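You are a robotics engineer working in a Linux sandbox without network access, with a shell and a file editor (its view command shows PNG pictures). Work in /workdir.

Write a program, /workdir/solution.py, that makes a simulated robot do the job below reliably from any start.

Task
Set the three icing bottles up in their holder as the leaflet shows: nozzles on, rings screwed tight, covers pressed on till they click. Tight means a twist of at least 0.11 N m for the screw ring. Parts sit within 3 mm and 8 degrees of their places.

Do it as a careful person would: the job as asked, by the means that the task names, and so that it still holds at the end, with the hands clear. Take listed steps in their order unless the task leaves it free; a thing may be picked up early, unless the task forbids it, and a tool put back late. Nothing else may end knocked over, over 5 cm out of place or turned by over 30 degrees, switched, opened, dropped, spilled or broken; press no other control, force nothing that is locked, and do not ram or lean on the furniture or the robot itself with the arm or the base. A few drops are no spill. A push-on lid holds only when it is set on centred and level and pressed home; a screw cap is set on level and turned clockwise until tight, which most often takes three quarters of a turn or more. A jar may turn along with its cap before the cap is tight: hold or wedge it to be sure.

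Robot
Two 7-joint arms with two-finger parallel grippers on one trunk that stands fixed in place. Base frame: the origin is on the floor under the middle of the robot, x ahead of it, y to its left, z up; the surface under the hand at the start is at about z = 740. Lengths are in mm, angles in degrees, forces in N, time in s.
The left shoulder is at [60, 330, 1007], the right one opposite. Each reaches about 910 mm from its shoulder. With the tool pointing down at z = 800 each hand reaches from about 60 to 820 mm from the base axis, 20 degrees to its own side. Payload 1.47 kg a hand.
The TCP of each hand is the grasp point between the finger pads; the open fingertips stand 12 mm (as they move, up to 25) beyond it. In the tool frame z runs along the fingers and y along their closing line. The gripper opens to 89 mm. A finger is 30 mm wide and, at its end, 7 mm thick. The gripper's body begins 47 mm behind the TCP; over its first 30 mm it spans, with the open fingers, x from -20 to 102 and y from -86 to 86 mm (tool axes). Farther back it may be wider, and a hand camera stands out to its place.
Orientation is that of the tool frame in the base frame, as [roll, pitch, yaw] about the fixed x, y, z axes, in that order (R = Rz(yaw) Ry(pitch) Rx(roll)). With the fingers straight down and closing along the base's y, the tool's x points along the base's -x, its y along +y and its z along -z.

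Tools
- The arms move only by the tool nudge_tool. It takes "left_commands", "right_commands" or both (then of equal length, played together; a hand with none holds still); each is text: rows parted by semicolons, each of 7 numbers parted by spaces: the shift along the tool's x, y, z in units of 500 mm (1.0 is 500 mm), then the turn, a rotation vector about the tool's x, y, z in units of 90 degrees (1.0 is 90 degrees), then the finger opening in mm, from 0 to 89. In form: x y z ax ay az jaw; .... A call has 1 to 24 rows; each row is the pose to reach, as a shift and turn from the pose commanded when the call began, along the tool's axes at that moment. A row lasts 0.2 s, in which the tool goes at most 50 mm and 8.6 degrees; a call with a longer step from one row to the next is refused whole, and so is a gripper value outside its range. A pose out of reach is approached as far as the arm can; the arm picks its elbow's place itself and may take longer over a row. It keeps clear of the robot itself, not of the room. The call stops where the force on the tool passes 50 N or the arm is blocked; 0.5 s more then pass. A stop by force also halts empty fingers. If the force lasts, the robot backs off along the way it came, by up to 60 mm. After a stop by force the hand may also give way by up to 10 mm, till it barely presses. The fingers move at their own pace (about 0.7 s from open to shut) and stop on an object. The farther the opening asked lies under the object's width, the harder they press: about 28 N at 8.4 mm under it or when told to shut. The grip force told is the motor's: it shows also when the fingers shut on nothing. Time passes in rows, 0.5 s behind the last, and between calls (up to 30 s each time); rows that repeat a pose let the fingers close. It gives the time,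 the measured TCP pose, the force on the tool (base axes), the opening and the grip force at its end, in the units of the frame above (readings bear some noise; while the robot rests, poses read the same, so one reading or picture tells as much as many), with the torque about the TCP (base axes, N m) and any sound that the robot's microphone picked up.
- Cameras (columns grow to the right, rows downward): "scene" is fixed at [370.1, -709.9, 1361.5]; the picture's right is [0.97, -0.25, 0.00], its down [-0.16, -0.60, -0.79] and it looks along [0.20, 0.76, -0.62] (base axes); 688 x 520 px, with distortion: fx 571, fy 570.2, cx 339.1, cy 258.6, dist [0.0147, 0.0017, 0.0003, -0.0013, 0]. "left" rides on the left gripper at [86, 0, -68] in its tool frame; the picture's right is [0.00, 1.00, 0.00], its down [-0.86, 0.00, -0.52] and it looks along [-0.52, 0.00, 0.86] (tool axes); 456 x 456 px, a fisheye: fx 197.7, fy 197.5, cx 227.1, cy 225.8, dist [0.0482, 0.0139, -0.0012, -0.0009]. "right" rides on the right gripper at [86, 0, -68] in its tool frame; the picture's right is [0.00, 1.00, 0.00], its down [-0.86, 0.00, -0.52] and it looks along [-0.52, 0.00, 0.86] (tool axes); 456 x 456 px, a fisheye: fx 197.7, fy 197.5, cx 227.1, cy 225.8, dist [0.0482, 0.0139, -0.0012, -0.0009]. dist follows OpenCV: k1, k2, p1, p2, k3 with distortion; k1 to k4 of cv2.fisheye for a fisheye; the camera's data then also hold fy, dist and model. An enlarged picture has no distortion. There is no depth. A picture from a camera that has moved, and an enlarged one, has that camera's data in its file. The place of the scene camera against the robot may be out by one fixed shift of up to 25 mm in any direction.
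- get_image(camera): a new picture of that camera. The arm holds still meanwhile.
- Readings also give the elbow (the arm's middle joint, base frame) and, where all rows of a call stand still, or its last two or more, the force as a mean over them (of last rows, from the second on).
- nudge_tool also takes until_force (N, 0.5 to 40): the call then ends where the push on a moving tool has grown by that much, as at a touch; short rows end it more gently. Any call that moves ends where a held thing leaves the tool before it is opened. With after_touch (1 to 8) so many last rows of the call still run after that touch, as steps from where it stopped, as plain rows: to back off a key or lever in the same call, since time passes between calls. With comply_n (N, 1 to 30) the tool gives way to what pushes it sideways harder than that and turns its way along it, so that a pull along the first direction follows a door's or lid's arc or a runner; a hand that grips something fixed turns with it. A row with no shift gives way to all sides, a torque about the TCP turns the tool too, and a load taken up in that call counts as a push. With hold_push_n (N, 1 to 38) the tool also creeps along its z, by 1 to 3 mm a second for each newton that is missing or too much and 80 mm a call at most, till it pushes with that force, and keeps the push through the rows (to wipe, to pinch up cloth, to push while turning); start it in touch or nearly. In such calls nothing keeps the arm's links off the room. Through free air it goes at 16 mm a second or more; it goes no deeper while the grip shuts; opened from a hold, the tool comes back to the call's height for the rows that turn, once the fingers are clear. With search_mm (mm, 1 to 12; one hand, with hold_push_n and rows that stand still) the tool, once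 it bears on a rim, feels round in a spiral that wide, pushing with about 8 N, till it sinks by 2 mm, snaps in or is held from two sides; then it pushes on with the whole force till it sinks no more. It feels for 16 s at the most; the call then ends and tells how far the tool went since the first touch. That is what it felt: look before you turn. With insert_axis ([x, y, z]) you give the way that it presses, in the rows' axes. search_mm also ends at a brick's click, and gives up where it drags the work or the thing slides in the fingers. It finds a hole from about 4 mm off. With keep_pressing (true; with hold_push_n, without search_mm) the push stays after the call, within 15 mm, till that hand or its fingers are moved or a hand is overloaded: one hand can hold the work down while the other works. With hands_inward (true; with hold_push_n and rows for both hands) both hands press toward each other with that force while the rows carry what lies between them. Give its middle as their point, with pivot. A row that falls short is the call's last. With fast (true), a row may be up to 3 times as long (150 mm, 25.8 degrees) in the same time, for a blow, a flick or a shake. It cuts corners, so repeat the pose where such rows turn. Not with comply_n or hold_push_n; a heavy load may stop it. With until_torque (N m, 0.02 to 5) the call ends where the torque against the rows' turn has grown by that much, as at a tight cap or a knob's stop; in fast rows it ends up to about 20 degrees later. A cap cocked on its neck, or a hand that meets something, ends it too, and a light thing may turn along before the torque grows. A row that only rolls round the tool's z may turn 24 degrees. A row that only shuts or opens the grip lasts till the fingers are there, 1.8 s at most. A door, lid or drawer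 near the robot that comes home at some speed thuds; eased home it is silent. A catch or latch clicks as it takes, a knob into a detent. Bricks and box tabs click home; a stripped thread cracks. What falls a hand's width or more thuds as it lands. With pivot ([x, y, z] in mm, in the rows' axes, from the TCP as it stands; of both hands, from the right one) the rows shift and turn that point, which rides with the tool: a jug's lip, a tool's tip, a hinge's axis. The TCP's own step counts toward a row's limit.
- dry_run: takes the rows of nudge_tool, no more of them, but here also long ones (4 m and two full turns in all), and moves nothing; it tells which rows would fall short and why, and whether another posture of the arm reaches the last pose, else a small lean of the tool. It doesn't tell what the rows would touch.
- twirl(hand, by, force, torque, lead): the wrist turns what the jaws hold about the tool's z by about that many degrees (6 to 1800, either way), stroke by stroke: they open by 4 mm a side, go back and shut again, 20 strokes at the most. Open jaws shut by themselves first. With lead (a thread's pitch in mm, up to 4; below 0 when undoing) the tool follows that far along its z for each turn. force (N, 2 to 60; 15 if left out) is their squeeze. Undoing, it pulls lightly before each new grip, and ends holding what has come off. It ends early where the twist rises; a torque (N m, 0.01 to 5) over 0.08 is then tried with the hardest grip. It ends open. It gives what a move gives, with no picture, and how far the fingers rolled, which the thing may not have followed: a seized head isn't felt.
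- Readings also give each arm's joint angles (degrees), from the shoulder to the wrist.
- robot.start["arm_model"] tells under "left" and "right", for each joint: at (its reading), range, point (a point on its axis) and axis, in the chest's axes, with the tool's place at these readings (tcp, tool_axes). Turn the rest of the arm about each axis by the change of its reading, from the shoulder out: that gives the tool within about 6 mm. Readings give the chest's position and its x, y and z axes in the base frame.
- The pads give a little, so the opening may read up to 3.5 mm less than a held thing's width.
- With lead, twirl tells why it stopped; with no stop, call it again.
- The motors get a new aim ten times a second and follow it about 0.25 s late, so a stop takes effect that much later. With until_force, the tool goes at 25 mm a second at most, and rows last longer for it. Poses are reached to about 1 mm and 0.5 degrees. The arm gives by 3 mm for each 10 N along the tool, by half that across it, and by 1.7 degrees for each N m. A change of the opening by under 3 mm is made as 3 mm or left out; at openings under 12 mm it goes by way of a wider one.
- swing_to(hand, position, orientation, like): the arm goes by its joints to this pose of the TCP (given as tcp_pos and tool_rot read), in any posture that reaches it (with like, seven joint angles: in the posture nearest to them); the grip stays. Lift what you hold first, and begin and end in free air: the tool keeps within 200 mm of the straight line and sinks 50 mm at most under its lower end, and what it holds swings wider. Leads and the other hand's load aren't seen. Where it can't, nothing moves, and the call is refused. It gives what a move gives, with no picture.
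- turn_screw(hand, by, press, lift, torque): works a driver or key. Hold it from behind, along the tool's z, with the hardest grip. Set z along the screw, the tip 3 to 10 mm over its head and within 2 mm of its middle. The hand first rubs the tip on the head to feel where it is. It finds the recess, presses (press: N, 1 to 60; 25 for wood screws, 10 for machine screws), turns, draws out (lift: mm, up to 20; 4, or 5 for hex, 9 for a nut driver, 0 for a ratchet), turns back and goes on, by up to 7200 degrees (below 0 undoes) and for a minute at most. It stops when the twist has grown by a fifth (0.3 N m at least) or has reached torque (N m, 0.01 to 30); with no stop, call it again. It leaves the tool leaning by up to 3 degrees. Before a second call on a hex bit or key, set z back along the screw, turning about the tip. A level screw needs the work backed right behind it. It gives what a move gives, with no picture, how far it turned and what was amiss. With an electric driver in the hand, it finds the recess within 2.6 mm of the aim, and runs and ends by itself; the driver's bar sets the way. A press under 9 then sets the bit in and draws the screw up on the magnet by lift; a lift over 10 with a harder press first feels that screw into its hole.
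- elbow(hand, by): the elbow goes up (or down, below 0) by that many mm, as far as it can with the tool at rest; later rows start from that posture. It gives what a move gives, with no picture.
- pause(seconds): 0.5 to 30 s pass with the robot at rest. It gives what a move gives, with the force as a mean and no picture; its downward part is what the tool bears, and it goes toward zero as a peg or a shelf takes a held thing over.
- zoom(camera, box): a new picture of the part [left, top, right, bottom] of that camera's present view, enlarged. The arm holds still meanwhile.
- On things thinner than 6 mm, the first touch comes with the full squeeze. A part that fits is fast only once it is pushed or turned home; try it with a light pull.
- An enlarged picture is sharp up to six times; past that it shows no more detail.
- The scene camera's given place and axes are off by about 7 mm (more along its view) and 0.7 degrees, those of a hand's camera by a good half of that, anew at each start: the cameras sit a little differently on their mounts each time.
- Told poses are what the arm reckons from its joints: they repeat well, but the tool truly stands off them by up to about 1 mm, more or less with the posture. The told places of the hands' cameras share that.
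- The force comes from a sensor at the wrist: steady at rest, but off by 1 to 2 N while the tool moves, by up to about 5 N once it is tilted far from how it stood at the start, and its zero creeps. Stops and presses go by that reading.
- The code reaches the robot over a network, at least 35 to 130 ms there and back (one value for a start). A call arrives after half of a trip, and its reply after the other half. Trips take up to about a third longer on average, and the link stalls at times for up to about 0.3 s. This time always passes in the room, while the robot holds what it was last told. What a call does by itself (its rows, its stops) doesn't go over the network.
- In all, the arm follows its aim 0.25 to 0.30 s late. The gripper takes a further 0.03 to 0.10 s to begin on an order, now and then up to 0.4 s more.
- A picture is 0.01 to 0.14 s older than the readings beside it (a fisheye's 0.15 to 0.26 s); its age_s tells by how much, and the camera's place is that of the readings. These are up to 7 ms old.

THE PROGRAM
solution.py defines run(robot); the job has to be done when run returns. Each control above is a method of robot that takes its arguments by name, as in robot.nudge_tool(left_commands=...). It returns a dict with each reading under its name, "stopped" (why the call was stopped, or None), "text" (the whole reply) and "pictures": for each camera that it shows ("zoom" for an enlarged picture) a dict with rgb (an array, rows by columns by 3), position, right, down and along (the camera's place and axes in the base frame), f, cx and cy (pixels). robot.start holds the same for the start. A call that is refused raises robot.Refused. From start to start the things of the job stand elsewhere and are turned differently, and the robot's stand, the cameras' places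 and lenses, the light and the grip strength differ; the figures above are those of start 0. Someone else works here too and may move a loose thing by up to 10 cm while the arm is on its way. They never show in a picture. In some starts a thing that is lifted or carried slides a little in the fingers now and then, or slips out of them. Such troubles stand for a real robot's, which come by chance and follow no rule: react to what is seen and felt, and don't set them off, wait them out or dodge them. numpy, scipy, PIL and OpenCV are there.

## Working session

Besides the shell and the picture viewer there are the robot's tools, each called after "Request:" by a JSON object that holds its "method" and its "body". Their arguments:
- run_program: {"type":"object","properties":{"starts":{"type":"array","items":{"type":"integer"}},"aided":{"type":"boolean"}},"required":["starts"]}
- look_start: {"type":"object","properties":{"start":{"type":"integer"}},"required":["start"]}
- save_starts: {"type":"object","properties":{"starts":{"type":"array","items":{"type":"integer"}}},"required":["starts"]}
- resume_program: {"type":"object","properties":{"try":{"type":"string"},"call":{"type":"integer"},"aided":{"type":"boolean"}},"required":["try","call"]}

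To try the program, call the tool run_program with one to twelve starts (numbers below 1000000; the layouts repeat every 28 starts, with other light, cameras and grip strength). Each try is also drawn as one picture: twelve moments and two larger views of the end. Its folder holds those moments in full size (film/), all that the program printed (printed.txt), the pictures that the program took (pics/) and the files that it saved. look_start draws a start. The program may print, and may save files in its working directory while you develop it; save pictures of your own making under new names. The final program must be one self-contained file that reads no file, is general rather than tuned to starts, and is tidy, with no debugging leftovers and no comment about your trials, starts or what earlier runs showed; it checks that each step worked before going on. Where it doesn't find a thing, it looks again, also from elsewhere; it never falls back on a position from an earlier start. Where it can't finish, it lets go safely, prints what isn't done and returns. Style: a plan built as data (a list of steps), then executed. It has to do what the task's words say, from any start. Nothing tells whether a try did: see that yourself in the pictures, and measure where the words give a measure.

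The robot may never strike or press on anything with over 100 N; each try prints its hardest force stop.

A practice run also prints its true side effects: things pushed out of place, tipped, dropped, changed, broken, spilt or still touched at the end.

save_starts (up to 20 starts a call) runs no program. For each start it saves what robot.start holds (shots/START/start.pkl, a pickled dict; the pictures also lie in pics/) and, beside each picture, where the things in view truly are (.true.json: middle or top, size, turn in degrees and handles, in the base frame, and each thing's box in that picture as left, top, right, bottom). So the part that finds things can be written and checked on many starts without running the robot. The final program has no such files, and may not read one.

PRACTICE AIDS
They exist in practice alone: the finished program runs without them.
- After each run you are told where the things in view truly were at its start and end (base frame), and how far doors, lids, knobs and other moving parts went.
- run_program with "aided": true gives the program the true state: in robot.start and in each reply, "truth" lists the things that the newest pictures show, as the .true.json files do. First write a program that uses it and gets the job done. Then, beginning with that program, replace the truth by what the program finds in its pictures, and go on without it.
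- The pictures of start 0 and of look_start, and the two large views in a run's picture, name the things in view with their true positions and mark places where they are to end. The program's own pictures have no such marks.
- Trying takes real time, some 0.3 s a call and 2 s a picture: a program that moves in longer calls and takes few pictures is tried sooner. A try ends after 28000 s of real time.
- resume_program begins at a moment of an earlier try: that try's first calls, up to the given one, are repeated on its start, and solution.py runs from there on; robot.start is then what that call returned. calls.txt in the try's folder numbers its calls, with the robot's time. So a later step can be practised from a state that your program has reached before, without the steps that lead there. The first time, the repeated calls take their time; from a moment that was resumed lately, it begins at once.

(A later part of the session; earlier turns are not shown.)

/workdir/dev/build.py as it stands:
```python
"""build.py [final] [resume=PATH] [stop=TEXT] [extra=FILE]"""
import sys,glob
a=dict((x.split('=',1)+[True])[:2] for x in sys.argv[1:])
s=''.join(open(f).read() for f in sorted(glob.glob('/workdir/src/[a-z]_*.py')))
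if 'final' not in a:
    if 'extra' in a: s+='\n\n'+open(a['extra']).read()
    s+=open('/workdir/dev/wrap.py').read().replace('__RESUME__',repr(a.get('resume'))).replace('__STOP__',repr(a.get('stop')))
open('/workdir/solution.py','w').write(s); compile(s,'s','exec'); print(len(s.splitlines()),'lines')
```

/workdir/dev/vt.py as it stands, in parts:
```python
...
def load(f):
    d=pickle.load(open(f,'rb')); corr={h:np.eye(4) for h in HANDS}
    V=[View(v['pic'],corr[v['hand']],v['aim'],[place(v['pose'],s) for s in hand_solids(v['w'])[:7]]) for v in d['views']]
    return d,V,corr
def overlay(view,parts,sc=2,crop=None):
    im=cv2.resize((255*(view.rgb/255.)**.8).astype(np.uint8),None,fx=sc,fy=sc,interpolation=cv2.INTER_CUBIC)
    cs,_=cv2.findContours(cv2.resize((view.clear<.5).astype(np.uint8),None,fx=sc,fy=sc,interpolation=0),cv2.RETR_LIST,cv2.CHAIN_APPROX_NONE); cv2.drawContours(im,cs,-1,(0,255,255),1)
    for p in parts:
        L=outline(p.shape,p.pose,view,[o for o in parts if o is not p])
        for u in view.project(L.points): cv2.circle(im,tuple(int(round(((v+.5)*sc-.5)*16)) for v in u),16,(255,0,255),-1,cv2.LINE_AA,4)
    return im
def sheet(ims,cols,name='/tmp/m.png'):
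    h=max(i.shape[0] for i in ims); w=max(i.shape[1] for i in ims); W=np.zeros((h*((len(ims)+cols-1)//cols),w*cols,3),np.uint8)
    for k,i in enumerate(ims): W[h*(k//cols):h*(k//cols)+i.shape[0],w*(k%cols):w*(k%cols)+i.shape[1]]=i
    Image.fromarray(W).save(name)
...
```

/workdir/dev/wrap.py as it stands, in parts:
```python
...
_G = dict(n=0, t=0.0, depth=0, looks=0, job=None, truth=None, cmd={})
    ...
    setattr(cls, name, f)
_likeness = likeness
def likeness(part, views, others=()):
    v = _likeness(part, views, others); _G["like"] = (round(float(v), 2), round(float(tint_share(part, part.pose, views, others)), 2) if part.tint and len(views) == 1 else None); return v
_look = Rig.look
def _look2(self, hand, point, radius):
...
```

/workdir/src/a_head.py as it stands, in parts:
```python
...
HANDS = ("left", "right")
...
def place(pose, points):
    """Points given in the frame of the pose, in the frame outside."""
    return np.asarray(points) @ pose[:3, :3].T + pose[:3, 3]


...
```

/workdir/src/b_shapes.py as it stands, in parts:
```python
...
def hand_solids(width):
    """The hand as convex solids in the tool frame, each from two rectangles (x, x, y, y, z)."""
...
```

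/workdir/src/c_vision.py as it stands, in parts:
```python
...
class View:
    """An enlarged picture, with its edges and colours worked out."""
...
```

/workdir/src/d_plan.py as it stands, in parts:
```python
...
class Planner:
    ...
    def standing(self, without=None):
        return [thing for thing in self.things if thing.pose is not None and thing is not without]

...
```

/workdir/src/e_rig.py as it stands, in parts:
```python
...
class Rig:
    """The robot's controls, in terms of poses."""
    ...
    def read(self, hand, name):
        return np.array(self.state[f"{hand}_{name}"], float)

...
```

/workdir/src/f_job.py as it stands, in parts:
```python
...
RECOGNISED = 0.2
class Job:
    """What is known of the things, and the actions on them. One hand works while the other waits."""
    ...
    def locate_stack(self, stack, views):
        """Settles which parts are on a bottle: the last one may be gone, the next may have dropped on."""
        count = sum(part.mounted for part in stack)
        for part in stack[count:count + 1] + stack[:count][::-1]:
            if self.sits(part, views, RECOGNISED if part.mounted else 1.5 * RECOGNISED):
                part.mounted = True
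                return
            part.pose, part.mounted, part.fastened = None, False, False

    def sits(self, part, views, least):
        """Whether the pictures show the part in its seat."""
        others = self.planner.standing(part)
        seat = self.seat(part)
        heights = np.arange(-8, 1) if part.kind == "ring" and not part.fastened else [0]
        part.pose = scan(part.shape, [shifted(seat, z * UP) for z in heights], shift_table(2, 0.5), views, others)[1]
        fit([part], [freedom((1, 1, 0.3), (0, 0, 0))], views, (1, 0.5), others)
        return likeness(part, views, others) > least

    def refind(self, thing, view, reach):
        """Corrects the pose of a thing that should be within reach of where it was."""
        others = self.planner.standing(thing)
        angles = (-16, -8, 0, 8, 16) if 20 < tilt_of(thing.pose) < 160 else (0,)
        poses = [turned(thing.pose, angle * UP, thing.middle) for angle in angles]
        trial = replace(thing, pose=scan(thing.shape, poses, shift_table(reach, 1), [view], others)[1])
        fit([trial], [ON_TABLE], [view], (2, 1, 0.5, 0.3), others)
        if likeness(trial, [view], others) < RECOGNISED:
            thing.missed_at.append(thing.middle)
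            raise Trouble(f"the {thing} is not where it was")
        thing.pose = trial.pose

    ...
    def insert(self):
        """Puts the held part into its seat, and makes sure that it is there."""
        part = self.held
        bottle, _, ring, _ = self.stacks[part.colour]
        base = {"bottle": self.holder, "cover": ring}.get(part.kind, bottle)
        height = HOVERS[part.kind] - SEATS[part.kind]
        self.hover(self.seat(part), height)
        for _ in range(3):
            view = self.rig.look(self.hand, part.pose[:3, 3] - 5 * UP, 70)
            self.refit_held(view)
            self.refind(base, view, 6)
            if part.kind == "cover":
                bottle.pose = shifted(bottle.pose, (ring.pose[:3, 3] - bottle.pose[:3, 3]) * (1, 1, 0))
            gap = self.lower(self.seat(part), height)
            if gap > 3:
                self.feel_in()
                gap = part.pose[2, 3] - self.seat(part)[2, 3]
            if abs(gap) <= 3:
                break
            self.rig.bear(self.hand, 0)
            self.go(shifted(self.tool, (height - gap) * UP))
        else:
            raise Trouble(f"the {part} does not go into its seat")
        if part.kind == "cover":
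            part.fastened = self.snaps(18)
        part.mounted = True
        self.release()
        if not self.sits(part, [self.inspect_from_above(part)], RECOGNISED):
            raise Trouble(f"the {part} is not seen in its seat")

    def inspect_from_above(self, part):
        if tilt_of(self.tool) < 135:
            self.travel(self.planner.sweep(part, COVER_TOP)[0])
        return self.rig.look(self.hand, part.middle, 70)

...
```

Request:
{"method": "run_program", "body": {"starts": [0], "aided": true}}

```text
start 0: the program ran to its end; ended at 262 s after 150 calls; force stops 0; side effects: none; picture: runs/015_start0/film.png
truly, at the start (base frame, mm): bottle holder middle [583.0, -33.0, 755.0], turned -77.0 degrees; icing bottle middle [702.0, -19.0, 791.0], turned 134.0 degrees; round nozzle middle [406.0, -76.0, 758.0], turned -54.0 degrees; icing bottle middle [716.0, 154.0, 791.0], turned 59.0 degrees; star nozzle middle [470.0, 100.0, 759.0], turned -79.0 degrees; icing bottle middle [359.0, 27.0, 791.0], turned 150.0 degrees; grass nozzle middle [517.0, 227.0, 756.0], turned 128.0 degrees; screw ring middle [418.0, -331.0, 753.0], turned -176.0 degrees; nozzle cover middle [680.0, -254.0, 756.0], turned -167.0 degrees; screw ring middle [591.0, -225.0, 753.0], turned 128.0 degrees; nozzle cover middle [707.0, -172.0, 756.0], turned 127.0 degrees; screw ring middle [430.0, -216.0, 753.0], turned 11.0 degrees; nozzle cover middle [456.0, -135.0, 756.0], turned 103.0 degrees; stitch wheel middle [518.0, -378.0, 763.0], turned -90.0 degrees; wavy wheel middle [608.0, -378.0, 763.0], turned -90.0 degrees; edge wheel middle [518.0, -462.0, 763.0], turned -90.0 degrees
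truly, at the end (base frame, mm): bottle holder middle [583.0, -33.0, 755.0], turned -78.0 degrees; icing bottle middle [565.0, 51.0, 797.0], turned 134.0 degrees; round nozzle middle [406.0, -76.0, 758.0], turned -54.0 degrees; icing bottle middle [582.0, -33.0, 797.0], turned 29.0 degrees; star nozzle middle [470.0, 100.0, 759.0], turned -79.0 degrees; icing bottle middle [601.0, -116.0, 797.0], turned 45.0 degrees; grass nozzle middle [517.0, 227.0, 756.0], turned 128.0 degrees; screw ring middle [418.0, -331.0, 753.0], turned -176.0 degrees; nozzle cover middle [680.0, -254.0, 756.0], turned -167.0 degrees; screw ring middle [591.0, -225.0, 753.0], turned 128.0 degrees; nozzle cover middle [707.0, -172.0, 756.0], turned 127.0 degrees; screw ring middle [430.0, -216.0, 753.0], turned 11.0 degrees; nozzle cover middle [456.0, -135.0, 756.0], turned 103.0 degrees; folded blue t-shirt middle [538.0, 421.0, 771.0], turned -89.0 degrees; folded blue t-shirt middle [548.0, 425.0, 750.0], turned -91.0 degrees; edge wheel middle [518.0, -462.0, 763.0], turned -90.0 degrees
mount red bottle: the red bottle is not seen in its seat
mount blue bottle: the blue bottle is not seen in its seat
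mount green bottle: the green bottle is not seen in its seat
```

```bash
cd /workdir && cut -c1-260 runs/015_start0/log.txt | sed -n 1,135p
```

```text
== survey() [call 0, t=0]
  park() 
    #1 3.6 swing r to=[270.3, -540.1, 1010.0] like=[-45, -36, 0, 142, 0, 74, 0]  p= [270.1, -540.1, 1009.5] [-180.0, 0.3, -44.9] F= [0.2, -0.1, 0.0] T= [0.02, 0.03, 0.01] w= 88.7 0.1 q= [-44, -36, -1, 142, 0, 74, 0]  
  #2 4.9 swing l to=[420.0, 210.0, 1030.0] like=[18, -19, 0, 126, 0, 73, -142]  p= [419.4, 210.2, 1030.3] [-179.7, 0.0, -159.8] F= [0.1, 0.3, 0.3] T= [-0.05, 0.03, -0.01] w= 88.7 0.1 q= [19, -19, -1, 126, 0, 73, -141]  
  #3 look l r=175 px=0.96 age=0.225
  #4 look l r=175 px=0.87 age=0.245
  #5 7.2 swing l to=[670.0, 210.0, 1030.0] like=[11, 31, 0, 64, 0, 85, -149]  p= [670.3, 210.5, 1029.4] [179.8, 0.2, -159.9] F= [0.2, 0.0, -0.3] T= [0.0, 0.03, 0.01] w= 88.7 0.0 q= [11, 31, 1, 64, -1, 85, -148]  
  #6 look l r=175 px=0.95 age=0.228
  #7 look l r=175 px=0.86 age=0.225
  #8 11.5 swing l to=[660.0, 210.0, 1030.0] like=[12, 19, 0, 85, -2, 66, 13]  p= [660.2, 209.7, 1030.0] [180.0, -10.1, 0.0] F= [0.3, 0.2, 0.2] T= [-0.03, 0.04, -0.01] w= 88.7 0.0 q= [15, 19, -3, 85, -1, 66, 12]  
  #9 look l r=175 px=0.95 age=0.24
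  #10 look l r=175 px=0.96 age=0.237
  #11 13.3 swing l to=[470.0, 210.0, 1030.0] like=[16, -10, 0, 117, 0, 73, 16]  p= [469.5, 210.3, 1030.2] [179.8, -0.2, 0.0] F= [-0.1, -0.2, 0.0] T= [0.01, -0.02, 0.01] w= 88.7 0.1 q= [17, -10, -1, 118, 0, 72, 16]  
  #12 look l r=175 px=0.90 age=0.223
  #13 look l r=175 px=0.91 age=0.243
  park() 
    #14 15.8 swing l to=[270.1, 539.9, 1010.0] like=[-45, -36, 0, 142, 0, 74, 0]  p= [269.8, 539.9, 1010.1] [179.9, -0.3, 45.0] F= [0.3, 0.2, 0.0] T= [-0.05, 0.05, -0.01] w= 88.7 0.1 q= [-44, -36, -1, 142, -1, 74, 1]  
  #15 19.4 swing r to=[420.0, -190.0, 1030.0] like=[21, -18, 0, 125, 0, 73, -139]  p= [419.9, -189.8, 1030.2] [180.0, 0.2, 159.8] F= [0.2, 0.0, 0.2] T= [0.01, 0.02, 0.0] w= 88.7 0.0 q= [21, -18, 0, 125, 0, 73, -138]  
  #16 look r r=175 px=0.95 age=0.228
  #17 look r r=175 px=0.87 age=0.225
  #18 21.7 swing r to=[670.0, -190.0, 1030.0] like=[13, 33, 0, 62, 0, 86, -147]  p= [670.0, -190.5, 1029.8] [180.0, 0.0, 159.7] F= [0.1, -0.7, -0.4] T= [0.11, 0.01, 0.0] w= 88.7 0.1 q= [14, 33, -2, 62, 1, 86, -148]  
  #19 look r r=175 px=0.94 age=0.228
  #20 look r r=175 px=0.86 age=0.248
  #21 25.9 swing r to=[660.0, -190.0, 1030.0] like=[14, 20, 0, 84, -3, 67, 15]  p= [660.5, -189.8, 1030.5] [-179.9, -9.8, 0.0] F= [-0.1, -0.4, -0.4] T= [0.06, -0.02, 0.01] w= 88.7 0.0 q= [16, 20, -2, 83, -2, 67, 14]  
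  #22 look r r=175 px=0.95 age=0.241
  #23 look r r=175 px=0.95 age=0.228
  #24 28.4 swing r to=[470.0, -190.0, 1030.0] like=[19, -9, 0, 116, 0, 73, 19]  p= [470.9, -190.0, 1029.7] [-179.9, -0.1, 0.0] F= [-0.3, 0.1, 0.2] T= [-0.01, -0.05, 0.0] w= 88.7 0.1 q= [18, -9, 0, 116, 0, 72, 19]  
  #25 look r r=175 px=0.90 age=0.231
  #26 look r r=175 px=0.90 age=0.241
  -> sits(red bottle, 0.30000000000000004) False like=(0.0, None) off=[-0.0, -0.2, -0.1] err=[-137.8, 70.0, 5.9] ttilt=0
  -> sits(blue bottle, 0.30000000000000004) False like=(0.0, None) off=[0.0, 0.7, 0.0] err=[-119.6, -12.1, 6.0] ttilt=0
  -> sits(green bottle, 0.30000000000000004) False like=(0.0, None) off=[0.5, -0.5, -0.2] err=[-101.1, -96.4, 5.8] ttilt=0
-> survey() 
      wooden holder ([582.3, -31.8, 755.0], 0) m=False err=[-0.7, 1.2, 0.0] ttilt=0
      red bottle ([701.3, -18.1, 791.0], 0) m=False err=[-0.7, 0.9, 0.0] ttilt=0
      round nozzle ([405.3, -74.4, 758.0], 0) m=False err=[-0.7, 1.6, 0.0] ttilt=0
      red ring ([416.3, -330.4, 752.5], 0) m=False err=[-1.7, 0.6, -0.5] ttilt=0
      red cover ([678.8, -253.5, 755.4], 96) m=False err=[-1.2, 0.5, -0.6] ttilt=96
      blue bottle ([716.1, 155.3, 791.0], 0) m=False err=[0.1, 1.3, 0.0] ttilt=0
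      star nozzle ([470.1, 100.7, 758.5], 0) m=False err=[0.1, 0.7, -0.5] ttilt=0
      blue ring ([589.6, -224.3, 752.5], 0) m=False err=[-1.4, 0.7, -0.5] ttilt=0
      blue cover ([705.3, -170.5, 755.4], 96) m=False err=[-1.7, 1.5, -0.6] ttilt=96
      green bottle ([358.2, 28.4, 791.0], 0) m=False err=[-0.8, 1.4, 0.0] ttilt=0
      grass nozzle ([518.0, 227.9, 756.2], 0) m=False err=[1.0, 0.9, 0.2] ttilt=0
      green ring ([427.9, -215.3, 752.5], 0) m=False err=[-2.1, 0.7, -0.5] ttilt=0
      green cover ([454.7, -134.4, 755.4], 96) m=False err=[-1.3, 0.6, -0.6] ttilt=96
== mount(red bottle) [call 26, t=28]
  -> carry(red bottle) right cost=5 lean=12 direct=True
  take(red bottle) 
    reach(red bottle) 
      #27 61.3 swing r to=[700.9, -18.3, 936.1] like=[26, 42, 0, 64, 1, 61, -5]  p= [701.2, -18.8, 936.6] [179.9, -12.0, 29.8] F= [0.4, -0.5, -0.2] T= [0.08, 0.05, 0.02] w= 88.7 0.1 q= [25, 42, 1, 64, 0, 61, -4]  
      #28 look r r=150 px=0.73 age=0.237
      -> refind(red bottle, 8) like=(0.5, 0.56) moved=[-0.8, -0.4, 0.0] err=[-1.5, 0.5, 0.0] ttilt=0
      -> refind(blue ring, 8) like=(0.55, 0.97) moved=[-0.5, 0.2, 0.0] err=[-1.8, 0.9, -0.5] ttilt=0
      -> refind(blue cover, 8) like=(0.45, 0.97) moved=[-1.0, -1.5, 0.0] err=[-2.9, -0.2, -0.6] ttilt=96
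      #29 62.9 nudge r n=3 d=[-13.2, -0.7, 57.8] a=[0.1, 0.0, -0.2] j=58  p= [699.7, -18.8, 877.2] [-179.8, -11.8, 30.2] F= [-0.1, -0.4, 0.0] T= [0.07, -0.02, 0.01] w= 58.0 0.1 q= [25, 45, 1, 70, 0, 53, -5]  
      #30 look r r=76 px=0.35 age=0.253
      -> refind(red bottle, 6) like=(0.57, 0.87) moved=[0.0, -0.2, 0.0] err=[-1.4, 0.4, 0.0] ttilt=0
      #31 64.7 nudge r n=1 d=[0.4, 0.3, -0.0] a=[-0.2, 0.2, 0.2] j=58  p= [699.9, -17.7, 877.3] [179.9, -12.2, 30.3] F= [0.8, -0.1, 0.0] T= [0.01, 0.11, 0.02] w= 58.0 0.0 q= [25, 44, 1, 71, 0, 52, -5]  
      #32 68.5 nudge r n=16 d=[-14.6, 1.0, 66.1] a=[0.0, -0.2, 0.3] j=58 {'until_force': 6} p= [700.4, -18.8, 809.2] [179.9, -12.2, 29.8] F= [0.6, 0.0, -0.1] T= [0.0, 0.08, 0.01] w= 58.0 0.1 q= [25, 49, 1, 74, 0, 44, -4]  
    -> reach(red bottle) high by -0.4
    #33 70.1 nudge r n=1 d=[-0.0, 0.0, 0.0] a=[-0.0, 0.0, 0.0] j=0  p= [700.5, -19.1, 809.5] [-179.8, -11.9, 29.7] F= [0.3, -0.4, -0.5] T= [0.08, 0.01, 0.03] w= 43.5 27.9 q= [25, 50, 1, 73, 0, 45, -4]  
  insert() 
    #34 72.0 nudge r n=5 d=[34.8, -0.6, -165.4] a=[-0.0, -0.0, 0.0] j=0  p= [700.3, -19.0, 979.0] [-179.8, -11.9, 29.7] F= [-0.2, -0.2, -1.1] T= [0.03, -0.03, 0.0] w= 43.5 27.5 q= [25, 42, 2, 58, 0, 68, -4]  
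    #35 73.4 swing r to=[564.1, 50.9, 978.5] like=[38, 22, 0, 89, -2, 57, 9]  p= [563.6, 51.0, 978.3] [-179.8, -11.9, 29.7] F= [0.3, 0.1, -1.4] T= [-0.01, 0.05, 0.01] w= 43.5 28.0 q= [35, 22, 3, 89, -3, 57, 10]  
    #36 74.9 nudge r n=4 d=[-26.0, 0.8, 125.1] a=[-0.0, 0.0, 0.0] j=0  p= [565.1, 51.2, 850.6] [-179.8, -12.0, 29.7] F= [0.1, -0.3, -1.5] T= [0.05, 0.01, 0.01] w= 43.5 27.9 q= [37, 30, 1, 99, -3, 39, 10]  
    #37 look r r=70 px=0.32 age=0.226
    -> refit_held() sup=0.60 moved=[-0.3, 0.8, 0.5] tool=[0.3, -0.9, -0.5] turn=[0.0, -0.1, 0.0] err=[-2.0, 0.4, 0.6] ttilt=0
    -> refind(wooden holder, 6) like=(0.72, None) moved=[-0.5, 0.7, 0.0] err=[-1.1, 1.9, 0.0] ttilt=0
      #38 75.9 nudge r n=1 d=[-1.7, -0.3, 0.3] a=[-0.0, -0.0, 0.0] j=0  p= [563.4, 50.2, 849.5] [-179.8, -11.9, 29.7] F= [0.0, 0.1, -1.7] T= [0.0, -0.01, 0.01] w= 43.5 27.6 q= [37, 30, 1, 99, -3, 39, 10]  
      #39 80.1 nudge r n=17 d=[-7.6, -0.2, 37.8] a=[-0.0, 0.1, -0.0] j=0 {'until_force': 4} p= [563.6, 50.7, 815.6] [-179.8, -11.9, 29.7] F= [-0.3, -0.4, -0.4] T= [0.05, -0.04, 0.01] w= 43.5 28.0 q= [37, 34, 1, 100, -3, 34, 10] STOP stopped in row 17 (right ha
    -> lower(35.0) gap 0.6
    release() 
      #40 81.2 nudge r n=1 d=[0.0, -0.0, 0.0] a=[-0.0, -0.0, 0.0] j=58  p= [563.6, 50.7, 815.6] [-179.8, -11.9, 29.7] F= [0.1, -0.6, -0.5] T= [0.1, 0.0, 0.03] w= 58.0 0.1 q= [37, 34, 1, 100, -3, 34, 10]  
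      #41 82.8 nudge r n=4 d=[26.2, -0.4, -124.4] a=[-0.0, -0.0, 0.0] j=58  p= [562.7, 50.7, 942.9] [-179.8, -11.9, 29.7] F= [0.3, 0.2, -0.2] T= [-0.02, 0.04, 0.0] w= 58.0 0.1 q= [36, 24, 2, 93, -3, 51, 9]  
    #42 look r r=70 px=0.32 age=0.237
    -> sits(red bottle, 0.2) False like=(0.0, 0.0) off=[0.3, 0.1, 0.5] err=[-1.2, 1.0, 0.5] ttilt=0
    TROUBLE in insert() the red bottle is not seen in its seat
  TROUBLE in mount(red bottle) the red bottle is not seen in its seat
== recover() [call 42, t=83]
== survey() [call 42, t=83]
  #43 86.6 swing r to=[398.1, -169.5, 1030.0] like=[25, -20, 0, 127, 0, 73, -135]  p= [398.2, -169.5, 1029.6] [-179.9, 0.0, 160.1] F= [0.4, -0.6, 0.0] T= [0.09, 0.06, 0.01] w= 58.0 0.0 q= [27, -20, -1, 127, 0, 74, -134]  
  #44 look r r=175 px=0.92 age=0.246
  #45 look r r=175 px=0.85 age=0.243
  #46 88.9 swing r to=[648.1, -169.5, 1030.0] like=[15, 28, 0, 69, 0, 83, -145]  p= [648.3, -170.4, 1029.5] [-179.8, -0.1, 160.0] F= [0.6, -1.1, -0.8] T= [0.15, 0.09, 0.0] w= 58.0 0.0 q= [16, 28, 0, 68, 0, 83, -145]  
  #47 look r r=175 px=0.91 age=0.246
  #48 look r r=175 px=0.86 age=0.223
  #49 93.1 swing r to=[638.1, -169.5, 1030.0] like=[17, 16, 0, 89, -3, 66, 18]  p= [637.8, -169.4, 1030.1] [179.8, -9.8, 0.2] F= [-0.2, -0.6, -0.5] T= [0.08, -0.04, 0.02] w= 58.0 0.1 q= [18, 16, -2, 88, -3, 66, 17]  
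  #50 look r r=175 px=0.97 age=0.239
  #51 look r r=175 px=0.99 age=0.225
  #52 94.8 swing r to=[448.1, -169.5, 1030.0] like=[22, -11, 0, 119, 0, 73, 22]  p= [447.4, -169.6, 1030.2] [-179.8, -0.3, 0.1] F= [0.6, -0.5, -0.5] T= [0.05, 0.1, 0.0] w= 58.0 0.0 q= [21, -12, 2, 119, 0, 72, 22]  
  #53 look r r=175 px=0.91 age=0.254
  #54 look r r=175 px=0.94 age=0.241
  park() 
    #55 97.3 swing r to=[270.3, -540.1, 1010.0] like=[-45, -36, 0, 142, 0, 74, 0]  p= [270.1, -540.3, 1009.9] [180.0, 0.1, -45.1] F= [0.6, -0.2, -0.4] T= [0.03, 0.1, 0.0] w= 58.0 0.2 q= [-44, -36, -1, 142, -1, 74, 1]  
  #56 101.0 swing l to=[398.1, 230.5, 1030.0] like=[16, -25, 0, 130, 0, 74, -144]  p= [398.7, 230.3, 1030.1] [-180.0, -0.2, -160.0] F= [0.1, 0.5, 0.3] T= [-0.08, 0.02, 0.01] w= 88.7 0.0 q= [19, -24, -2, 130, -1, 74, -143]  
  #57 look l r=175 px=0.96 age=0.24
  #58 look l r=175 px=0.85 age=0.227
  #59 103.4 swing l to=[648.1, 230.5, 1030.0] like=[10, 25, 0, 74, 0, 81, -150]  p= [648.6, 230.6, 1029.9] [179.9, -0.1, -159.9] F= [-0.1, 0.2, 0.5] T= [-0.03, -0.03, 0.01] w= 88.7 0.1 q= [9, 25, 0, 74, 0, 82, -150]  
  #60 look l r=175 px=0.96 age=0.226
  #61 look l r=175 px=0.84 age=0.247
  #62 107.6 swing l to=[638.1, 230.5, 1030.0] like=[10, 13, 0, 93, -2, 64, 11]  p= [638.5, 230.9, 1030.1] [179.8, -9.8, 0.1] F= [-0.3, 0.0, -0.2] T= [0.0, -0.04, 0.01] w= 88.7 0.1 q= [12, 14, -2, 92, -1, 64, 10]  
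  #63 look l r=175 px=0.99 age=0.219
  #64 look l r=175 px=0.99 age=0.229
  #65 109.4 swing l to=[448.1, 230.5, 1030.0] like=[14, -15, 0, 122, 0, 73, 14]  p= [447.8, 230.6, 1030.1] [-179.9, 0.0, 0.0] F= [-0.2, -0.1, -0.1] T= [0.01, -0.02, 0.0] w= 88.7 0.1 q= [14, -15, 0, 122, 0, 73, 14]  
  #66 look l r=175 px=0.95 age=0.242
  #67 look l r=175 px=0.92 age=0.228
  -> sits(round nozzle, 0.30000000000000004) False like=(0.17, None) off=[0.5, 1.6, -0.1] err=[159.0, 128.3, 97.9] ttilt=0
  -> sits(red bottle, 0.2) True like=(0.54, None) off=[0.6, 0.4, -0.2] err=[0.1, 0.1, -0.2] ttilt=0
  -> sits(blue bottle, 0.30000000000000004) False like=(0.0, None) off=[0.3, 1.5, 0.1] err=[18.0, -81.8, 0.1] ttilt=0
  -> sits(green bottle, 0.30000000000000004) False like=(0.0, None) off=[0.0, 0.4, -0.1] err=[35.9, -165.9, -0.1] ttilt=0
-> survey() 
      wooden holder ([582.7, -32.3, 755.0], 0) m=False err=[-0.3, 0.7, 0.0] ttilt=0
      red bottle ([565.1, 51.1, 796.8], 0) m=True err=[0.1, 0.1, -0.2] ttilt=0
      round nozzle ([405.9, -74.7, 758.0], 0) m=False err=[-0.1, 1.3, 0.0] ttilt=0
      red ring ([416.0, -331.5, 752.5], 0) m=False err=[-2.0, -0.5, -0.5] ttilt=0
      red cover ([678.9, -253.7, 755.4], 96) m=False err=[-1.1, 0.3, -0.6] ttilt=96
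      blue bottle ([716.2, 154.6, 791.0], 0) m=False err=[0.2, 0.6, 0.0] ttilt=0
      star nozzle ([469.8, 100.3, 758.5], 0) m=False err=[-0.2, 0.3, -0.5] ttilt=0
      blue ring ([589.7, -224.3, 752.5], 0) m=False err=[-1.3, 0.7, -0.5] ttilt=0
      blue cover ([706.0, -171.2, 755.4], 96) m=False err=[-1.0, 0.8, -0.6] ttilt=96
      green bottle ([358.2, 27.7, 791.0], 0) m=False err=[-0.8, 0.7, 0.0] ttilt=0
      grass nozzle ([518.3, 227.6, 756.2], 0) m=False err=[1.3, 0.6, 0.2] ttilt=0
      green ring ([427.3, -216.2, 752.5], 0) m=False err=[-2.7, -0.2, -0.5] ttilt=0
      green cover ([454.8, -135.3, 755.4], 96) m=False err=[-1.2, -0.3, -0.6] ttilt=96
== mount(blue bottle) [call 67, t=109]
  -> carry(blue bottle) left cost=5 lean=12 direct=True
  take(blue bottle) 
    reach(blue bottle) 
      #68 138.3 swing l to=[715.8, 154.7, 941.9] like=[15, 34, 0, 78, 0, 56, 0]  p= [716.0, 154.4, 942.1] [-179.9, -11.8, -15.0] F= [-0.1, 0.1, 0.4] T= [-0.02, -0.01, -0.01] w= 88.7 0.1 q= [14, 34, 1, 77, -1, 57, 0]  
      #69 look l r=150 px=0.73 age=0.239
      -> refind(blue bottle, 8) like=(0.54, 0.47) moved=[0.1, 0.5, 0.0] err=[0.3, 1.1, 0.0] ttilt=0
      -> refind(star nozzle, 8) like=(0.43, 0.97) moved=[1.6, 1.6, 0.0] err=[1.5, 1.9, -0.5] ttilt=0
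      -> refind(grass nozzle, 8) like=(0.51, 0.97) moved=[0.3, 1.3, 0.0] err=[1.6, 1.9, 0.2] ttilt=0
      #70 139.8 nudge l n=3 d=[-13.6, -0.6, 63.3] a=[-0.1, 0.2, -0.0] j=58  p= [715.3, 155.7, 876.9] [-179.9, -12.1, -15.0] F= [-0.1, 0.0, 0.5] T= [0.01, 0.01, -0.01] w= 58.0 0.1 q= [14, 37, 1, 84, -1, 47, 0]  
```

```bash
cd /workdir && tail -1 runs/015_start0/log.txt; cat >> dev/vt.py <<'EOF'
def lview(run,n):
    """(view, job-like) for a logged look"""
    d=pickle.load(open(glob.glob(f'/workdir/runs/{run}*/view{n:04d}.pkl')[0],'rb')); st=d['job']
    pic=dict(d['pic']); pic['rgb']=cv2.imdecode(pic['rgb'],1)
    v=View(pic,st['corr'][d['hand']],d['aim'],[place(d['pose'],s) for s in hand_solids(d['w'])[:7]])
    return v,ljob(st),d
def ljob(st):
    if isinstance(st,str): st=pickle.load(open(glob.glob('/workdir/runs/'+st)[0],'rb'))
    job=Job(types.SimpleNamespace(start=st['start']))
    for p,x in zip(job.planner.things,st['parts']): p.pose,p.mounted,p.fastened,p.missed_at=x
    job.planner.bounds=st['bounds']; job.rig.jaws=st['jaws']; job.rig.state.update(st['state'])
    for h in HANDS: job.rig.corrections[h][:]=st['corr'][h]
    job.held=None if st['held'] is None else job.planner.things[st['held']]; job.grip=st['grip']; job.hand=st['hand']
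    job.surveys,job.surveyed,job.inspected=st['flags']
    return job
EOF
cat > dev/sv.py <<'EOF'
"""sv.py run cols scale n n n -> /tmp/m.png with the believed outlines"""
import sys; sys.path.insert(0,'/workdir/dev')
from vt import *
ims=[]
for n in sys.argv[4:]:
    v,job,d=lview(sys.argv[1],int(n.rstrip('r'))); im=overlay(v,[] if n.endswith('r') else job.planner.standing(),float(sys.argv[3]))
    cv2.putText(im,n,(5,20),0,.7,(255,255,0),2); ims.append(im)
sheet(ims,int(sys.argv[2]))
EOF
python3 dev/sv.py 015 3 1.2 28 30 37 42 69 71
```

```text
END calls=150 sim=262 real=633
```

View /tmp/m.png

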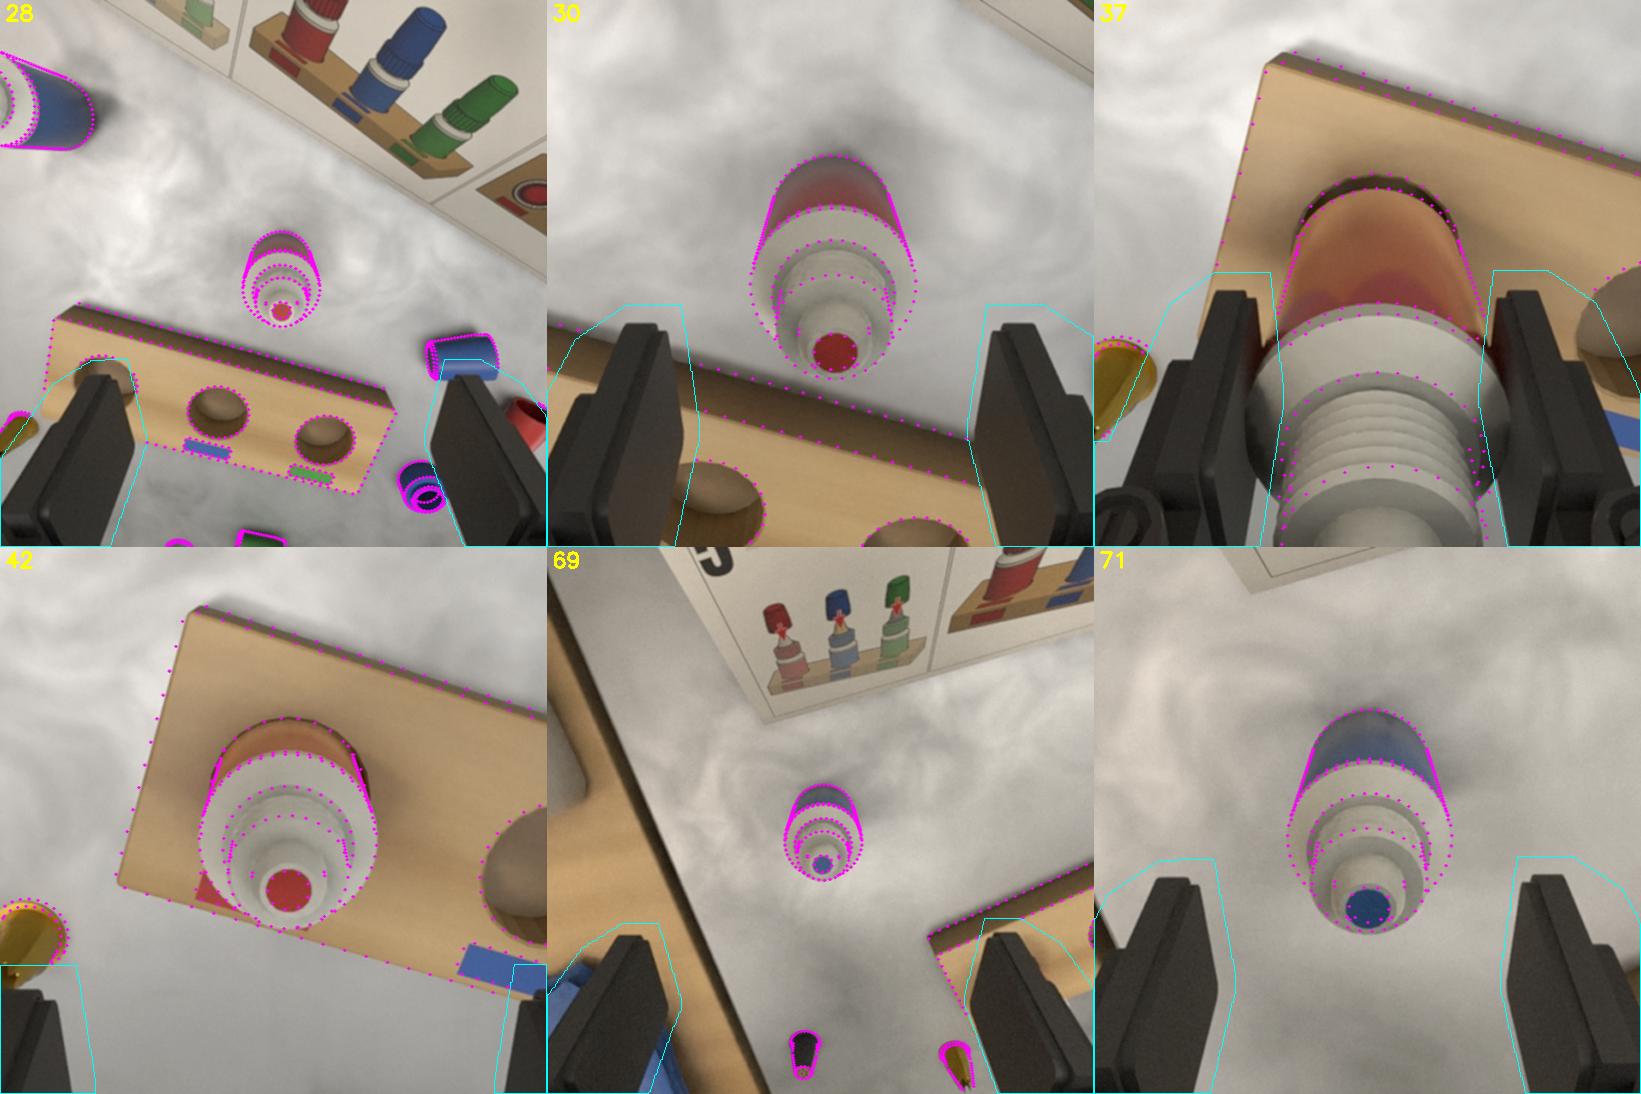

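```bash
cd /workdir && cat > dev/sub.py <<'EOF'
def sub(path,a,b):
    path='/workdir/src/'+path if not path.startswith(('/','dev')) else path
    s=open(path).read(); assert s.count(a)==1,(path,s.count(a),a); open(path,'w').write(s.replace(a,b))
EOF
python3 - <<'EOF'
import sys; sys.path.insert(0,'dev')
from sub import sub
sub('f_job.py',"if likeness(trial, [view], others) < RECOGNISED:","if support(trial.shape, trial.pose, [view], others) < RECOGNISED:")
sub('f_job.py',"        return likeness(part, views, others) > least","""        if part.mounted:
            return support(part.shape, part.pose, views, others) > RECOGNISED
        return likeness(part, views, others) > 1.5 * RECOGNISED""")
sub('f_job.py',"def sits(self, part, views, least):","def sits(self, part, views):")
sub('f_job.py',"if self.sits(part, views, RECOGNISED if part.mounted else 1.5 * RECOGNISED):","if self.sits(part, views):")
sub('f_job.py',"[self.inspect_from_above(part)], RECOGNISED):","[self.inspect_from_above(part)]):")
s=open('dev/wrap.py').read()
a=s.index('_likeness = likeness'); b=s.index('_look = Rig.look')
s=s[:a]+'''_support = support
def support(*a):
    v = _support(*a); _G["like"] = round(float(v), 2); return v
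'''+s[b:]
open('dev/wrap.py','w').write(s)
EOF
python3 dev/build.py
```

```text
1555 lines
```

Request:
{"method": "run_program", "body": {"starts": [0,1,2,3], "aided": true}}

```text
start 0: the program ran to its end; ended at 668 s after 372 calls; force stops 0; side effects: icing ring red is still touched; picture: runs/016_start0/film.png
truly, at the start (base frame, mm): bottle holder middle [583.0, -33.0, 755.0], turned -77.0 degrees; icing bottle middle [702.0, -19.0, 791.0], turned 134.0 degrees; round nozzle middle [406.0, -76.0, 758.0], turned -54.0 degrees; icing bottle middle [716.0, 154.0, 791.0], turned 59.0 degrees; star nozzle middle [470.0, 100.0, 759.0], turned -79.0 degrees; icing bottle middle [359.0, 27.0, 791.0], turned 150.0 degrees; grass nozzle middle [517.0, 227.0, 756.0], turned 128.0 degrees; screw ring middle [418.0, -331.0, 753.0], turned -176.0 degrees; nozzle cover middle [680.0, -254.0, 756.0], turned -167.0 degrees; screw ring middle [591.0, -225.0, 753.0], turned 128.0 degrees; nozzle cover middle [707.0, -172.0, 756.0], turned 127.0 degrees; screw ring middle [430.0, -216.0, 753.0], turned 11.0 degrees; nozzle cover middle [456.0, -135.0, 756.0], turned 103.0 degrees; stitch wheel middle [518.0, -378.0, 763.0], turned -90.0 degrees; wavy wheel middle [608.0, -378.0, 763.0], turned -90.0 degrees; edge wheel middle [518.0, -462.0, 763.0], turned -90.0 degrees
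truly, at the end (base frame, mm): bottle holder middle [583.0, -33.0, 755.0], turned -77.0 degrees; icing bottle middle [270.0, 539.0, 944.0], turned -167.0 degrees; round nozzle middle [271.0, 539.0, 1003.0], turned -5.0 degrees; icing bottle middle [583.0, -33.0, 797.0], turned -1.0 degrees; star nozzle middle [583.0, -33.0, 857.0], turned -140.0 degrees; icing bottle middle [601.0, -115.0, 797.0], turned 40.0 degrees; grass nozzle middle [602.0, -115.0, 854.0], turned 68.0 degrees; screw ring middle [271.0, 539.0, 984.0], turned -84.0 degrees; nozzle cover middle [680.0, -254.0, 756.0], turned -167.0 degrees; screw ring middle [591.0, -225.0, 753.0], turned 128.0 degrees; nozzle cover middle [707.0, -172.0, 756.0], turned 127.0 degrees; screw ring middle [430.0, -216.0, 753.0], turned 11.0 degrees; nozzle cover middle [456.0, -135.0, 756.0], turned 103.0 degrees; edge wheel middle [518.0, -462.0, 763.0], turned -90.0 degrees; folded blue t-shirt middle [538.0, 421.0, 771.0], turned -89.0 degrees; stitch wheel middle [518.0, -378.0, 763.0], turned -90.0 degrees
mount blue bottle: the blue bottle is not in the fingers as it should be
screw red ring: the red ring is not where it was
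mount red bottle: the red bottle was not found
mount red bottle: the red bottle is not where it was
mount red bottle: swing_to was refused: it found no way there; nothing moved
mount red bottle: the red bottle was not found
mount red bottle: the red bottle was not found
mount red bottle: the red bottle is not where it was
Not done: mount red bottle, mount red round, mount red ring, screw red ring, mount blue ring, screw blue ring, mount green ring, screw green ring, mount red cover, press red cover, mount blue cover, press blue cover, mount green cover, press green cover, inspect

start 1: the program ran to its end; ended at 636 s after 351 calls; force stops 0; side effects: icing ring red is still touched; picture: runs/016_start1/film.png
truly, at the start (base frame, mm): bottle holder middle [648.0, -85.0, 755.0], turned -90.0 degrees; icing bottle middle [353.0, 107.0, 791.0], turned 120.0 degrees; round nozzle middle [471.0, 150.0, 758.0], turned -74.0 degrees; icing bottle middle [566.0, 88.0, 791.0], turned 111.0 degrees; star nozzle middle [775.0, -10.0, 759.0], turned 76.0 degrees; icing bottle middle [764.0, 117.0, 791.0], turned 53.0 degrees; grass nozzle middle [661.0, -310.0, 756.0], turned 64.0 degrees; screw ring middle [521.0, -125.0, 753.0], turned -102.0 degrees; nozzle cover middle [466.0, -279.0, 756.0], turned 154.0 degrees; screw ring middle [496.0, -210.0, 753.0], turned 84.0 degrees; nozzle cover middle [479.0, 60.0, 756.0], turned -154.0 degrees; screw ring middle [768.0, -69.0, 753.0], turned -102.0 degrees; nozzle cover middle [558.0, -232.0, 756.0], turned 69.0 degrees; stitch wheel middle [568.0, -428.0, 763.0], turned -90.0 degrees; wavy wheel middle [658.0, -428.0, 763.0], turned -90.0 degrees; edge wheel middle [568.0, -512.0, 763.0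], turned -90.0 degrees
truly, at the end (base frame, mm): bottle holder middle [648.0, -84.0, 755.0], turned -90.0 degrees; icing bottle middle [267.0, 538.0, 950.0], turned 150.0 degrees; round nozzle middle [269.0, 538.0, 1009.0], turned 91.0 degrees; icing bottle middle [649.0, -84.0, 797.0], turned -174.0 degrees; star nozzle middle [648.0, -84.0, 857.0], turned 47.0 degrees; icing bottle middle [649.0, -170.0, 797.0], turned 22.0 degrees; grass nozzle middle [649.0, -169.0, 854.0], turned 18.0 degrees; screw ring middle [268.0, 538.0, 990.0], turned -25.0 degrees; nozzle cover middle [466.0, -279.0, 756.0], turned 154.0 degrees; screw ring middle [496.0, -210.0, 753.0], turned 84.0 degrees; nozzle cover middle [477.0, 63.0, 756.0], turned 142.0 degrees; screw ring middle [768.0, -69.0, 753.0], turned -102.0 degrees; nozzle cover middle [558.0, -232.0, 756.0], turned 69.0 degrees; edge wheel middle [568.0, -512.0, 763.0], turned -90.0 degrees; stitch wheel middle [568.0, -428.0, 763.0], turned -90.0 degrees; folded blue t-shirt middle [588.0, 371.0, 771.0], turned -89.0 degrees
screw red ring: the red ring is not where it was
mount red bottle: the red bottle is not where it was
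mount red bottle: the red bottle was not found
mount red bottle: the red bottle was not found
mount red bottle: the red bottle was not found
mount red bottle: the red bottle was not found
mount red bottle: the red bottle was not found
Not done: mount red bottle, mount red round, mount red ring, screw red ring, mount blue ring, screw blue ring, mount green ring, screw green ring, mount red cover, press red cover, mount blue cover, press blue cover, mount green cover, press green cover, inspect

start 2: the program ran to its end; ended at 662 s after 389 calls; force stops 0; side effects: none; picture: runs/016_start2/film.png
truly, at the start (base frame, mm): bottle holder middle [607.0, 10.0, 755.0], turned -89.0 degrees; icing bottle middle [691.0, 41.0, 791.0], turned 84.0 degrees; round nozzle middle [422.0, 203.0, 758.0], turned -37.0 degrees; icing bottle middle [730.0, 272.0, 791.0], turned -16.0 degrees; star nozzle middle [700.0, 188.0, 759.0], turned -66.0 degrees; icing bottle middle [510.0, 193.0, 791.0], turned -31.0 degrees; grass nozzle middle [612.0, 227.0, 756.0], turned -58.0 degrees; screw ring middle [496.0, -239.0, 753.0], turned -87.0 degrees; nozzle cover middle [495.0, -120.0, 756.0], turned 19.0 degrees; screw ring middle [468.0, 42.0, 753.0], turned 149.0 degrees; nozzle cover middle [708.0, -82.0, 756.0], turned -116.0 degrees; screw ring middle [409.0, -111.0, 753.0], turned -90.0 degrees; nozzle cover middle [702.0, -209.0, 756.0], turned 158.0 degrees; wavy wheel middle [608.0, -328.0, 763.0], turned -90.0 degrees; stitch wheel middle [518.0, -328.0, 763.0], turned -90.0 degrees; stitch wheel middle [698.0, -328.0, 763.0], turned -90.0 degrees
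truly, at the end (base frame, mm): bottle holder middle [607.0, 10.0, 755.0], turned -89.0 degrees; icing bottle middle [335.0, 5.0, 791.0], turned 154.0 degrees; round nozzle middle [335.0, 4.0, 850.0], turned 59.0 degrees; icing bottle middle [607.0, 11.0, 797.0], turned -88.0 degrees; star nozzle middle [607.0, 10.0, 857.0], turned -171.0 degrees; icing bottle middle [609.0, -74.0, 797.0], turned -61.0 degrees; grass nozzle middle [609.0, -74.0, 854.0], turned -74.0 degrees; screw ring middle [335.0, 5.0, 831.0], turned -1.0 degrees; nozzle cover middle [495.0, -120.0, 756.0], turned 19.0 degrees; screw ring middle [468.0, 42.0, 753.0], turned 149.0 degrees; nozzle cover middle [708.0, -82.0, 756.0], turned -116.0 degrees; screw ring middle [409.0, -111.0, 753.0], turned -90.0 degrees; nozzle cover middle [702.0, -209.0, 756.0], turned 158.0 degrees; folded blue t-shirt middle [538.0, 471.0, 771.0], turned -89.0 degrees; edge wheel middle [518.0, -412.0, 763.0], turned -90.0 degrees; folded blue t-shirt middle [548.0, 475.0, 750.0], turned -91.0 degrees
truly, parts that move: light switch rocker turns from -7 (shut) to 7 (open) degrees: 7 at the start, 7 to 7 on the way, 7 at the end
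screw red ring: the red ring is not where it was
mount red bottle: the red bottle is not where it was
mount red bottle: the red bottle is not where it was
mount red bottle: the red bottle is not where it was
mount red bottle: swing_to was refused: it found no way there; nothing moved
mount red bottle: the red ring is not where it was
mount red bottle: the fingers met something over the red bottle
Not done: mount red bottle, mount red round, mount red ring, screw red ring, mount blue ring, screw blue ring, mount green ring, screw green ring, mount red cover, press red cover, mount blue cover, press blue cover, mount green cover, press green cover, inspect

start 3: the program ran to its end; ended at 723 s after 396 calls; force stops 0; side effects: icing bottle red on the floor; icing nozzle round on the floor; icing ring red on the floor; picture: runs/016_start3/film.png
truly, at the start (base frame, mm): bottle holder middle [593.0, -41.0, 755.0], turned -93.0 degrees; icing bottle middle [689.0, 213.0, 791.0], turned 19.0 degrees; round nozzle middle [489.0, 25.0, 758.0], turned -41.0 degrees; icing bottle middle [407.0, 160.0, 791.0], turned 35.0 degrees; star nozzle middle [732.0, 121.0, 759.0], turned 113.0 degrees; icing bottle middle [496.0, 176.0, 791.0], turned -34.0 degrees; grass nozzle middle [578.0, 135.0, 756.0], turned 172.0 degrees; screw ring middle [718.0, -19.0, 753.0], turned -26.0 degrees; nozzle cover middle [725.0, -100.0, 756.0], turned -67.0 degrees; screw ring middle [562.0, -217.0, 753.0], turned -54.0 degrees; nozzle cover middle [480.0, -129.0, 756.0], turned 129.0 degrees; screw ring middle [428.0, 78.0, 753.0], turned -179.0 degrees; nozzle cover middle [376.0, -92.0, 756.0], turned -19.0 degrees; stitch wheel middle [518.0, -378.0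, 763.0], turned -90.0 degrees; wavy wheel middle [608.0, -378.0, 763.0], turned -90.0 degrees; edge wheel middle [518.0, -462.0, 763.0], turned -90.0 degrees
truly, at the end (base frame, mm): bottle holder middle [593.0, -41.0, 755.0], turned -94.0 degrees; icing bottle middle [226.0, 460.0, 22.0], turned 148.0 degrees; round nozzle middle [258.0, 510.0, 21.0], turned -33.0 degrees; icing bottle middle [594.0, -42.0, 797.0], turned 35.0 degrees; star nozzle middle [594.0, -42.0, 857.0], turned 74.0 degrees; icing bottle middle [587.0, -127.0, 797.0], turned -4.0 degrees; grass nozzle middle [587.0, -127.0, 854.0], turned -114.0 degrees; screw ring middle [247.0, 493.0, 22.0], turned -32.0 degrees; nozzle cover middle [725.0, -100.0, 756.0], turned -67.0 degrees; screw ring middle [562.0, -217.0, 753.0], turned -54.0 degrees; nozzle cover middle [480.0, -129.0, 756.0], turned 129.0 degrees; screw ring middle [428.0, 78.0, 753.0], turned -179.0 degrees; nozzle cover middle [376.0, -92.0, 756.0], turned -19.0 degrees; edge wheel middle [518.0, -462.0, 763.0], turned -90.0 degrees; folded blue t-shirt middle [538.0, 421.0, 771.0], turned -89.0 degrees; stitch wheel middle [518.0, -378.0, 763.0], turned -90.0 degrees
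mount blue star: the star nozzle is not where it was
screw red ring: the red ring is not where it was
mount red bottle: the red bottle was not found
mount red bottle: the red bottle is not where it was
mount red bottle: the red bottle was not found
mount red bottle: the red bottle was not found
mount red bottle: the red bottle is not in the fingers as it should be
mount red bottle: the red bottle was not found
Not done: mount red bottle, mount red round, mount red ring, screw red ring, mount blue ring, screw blue ring, mount green ring, screw green ring, mount red cover, press red cover, mount blue cover, press blue cover, mount green cover, press green cover, inspect
```

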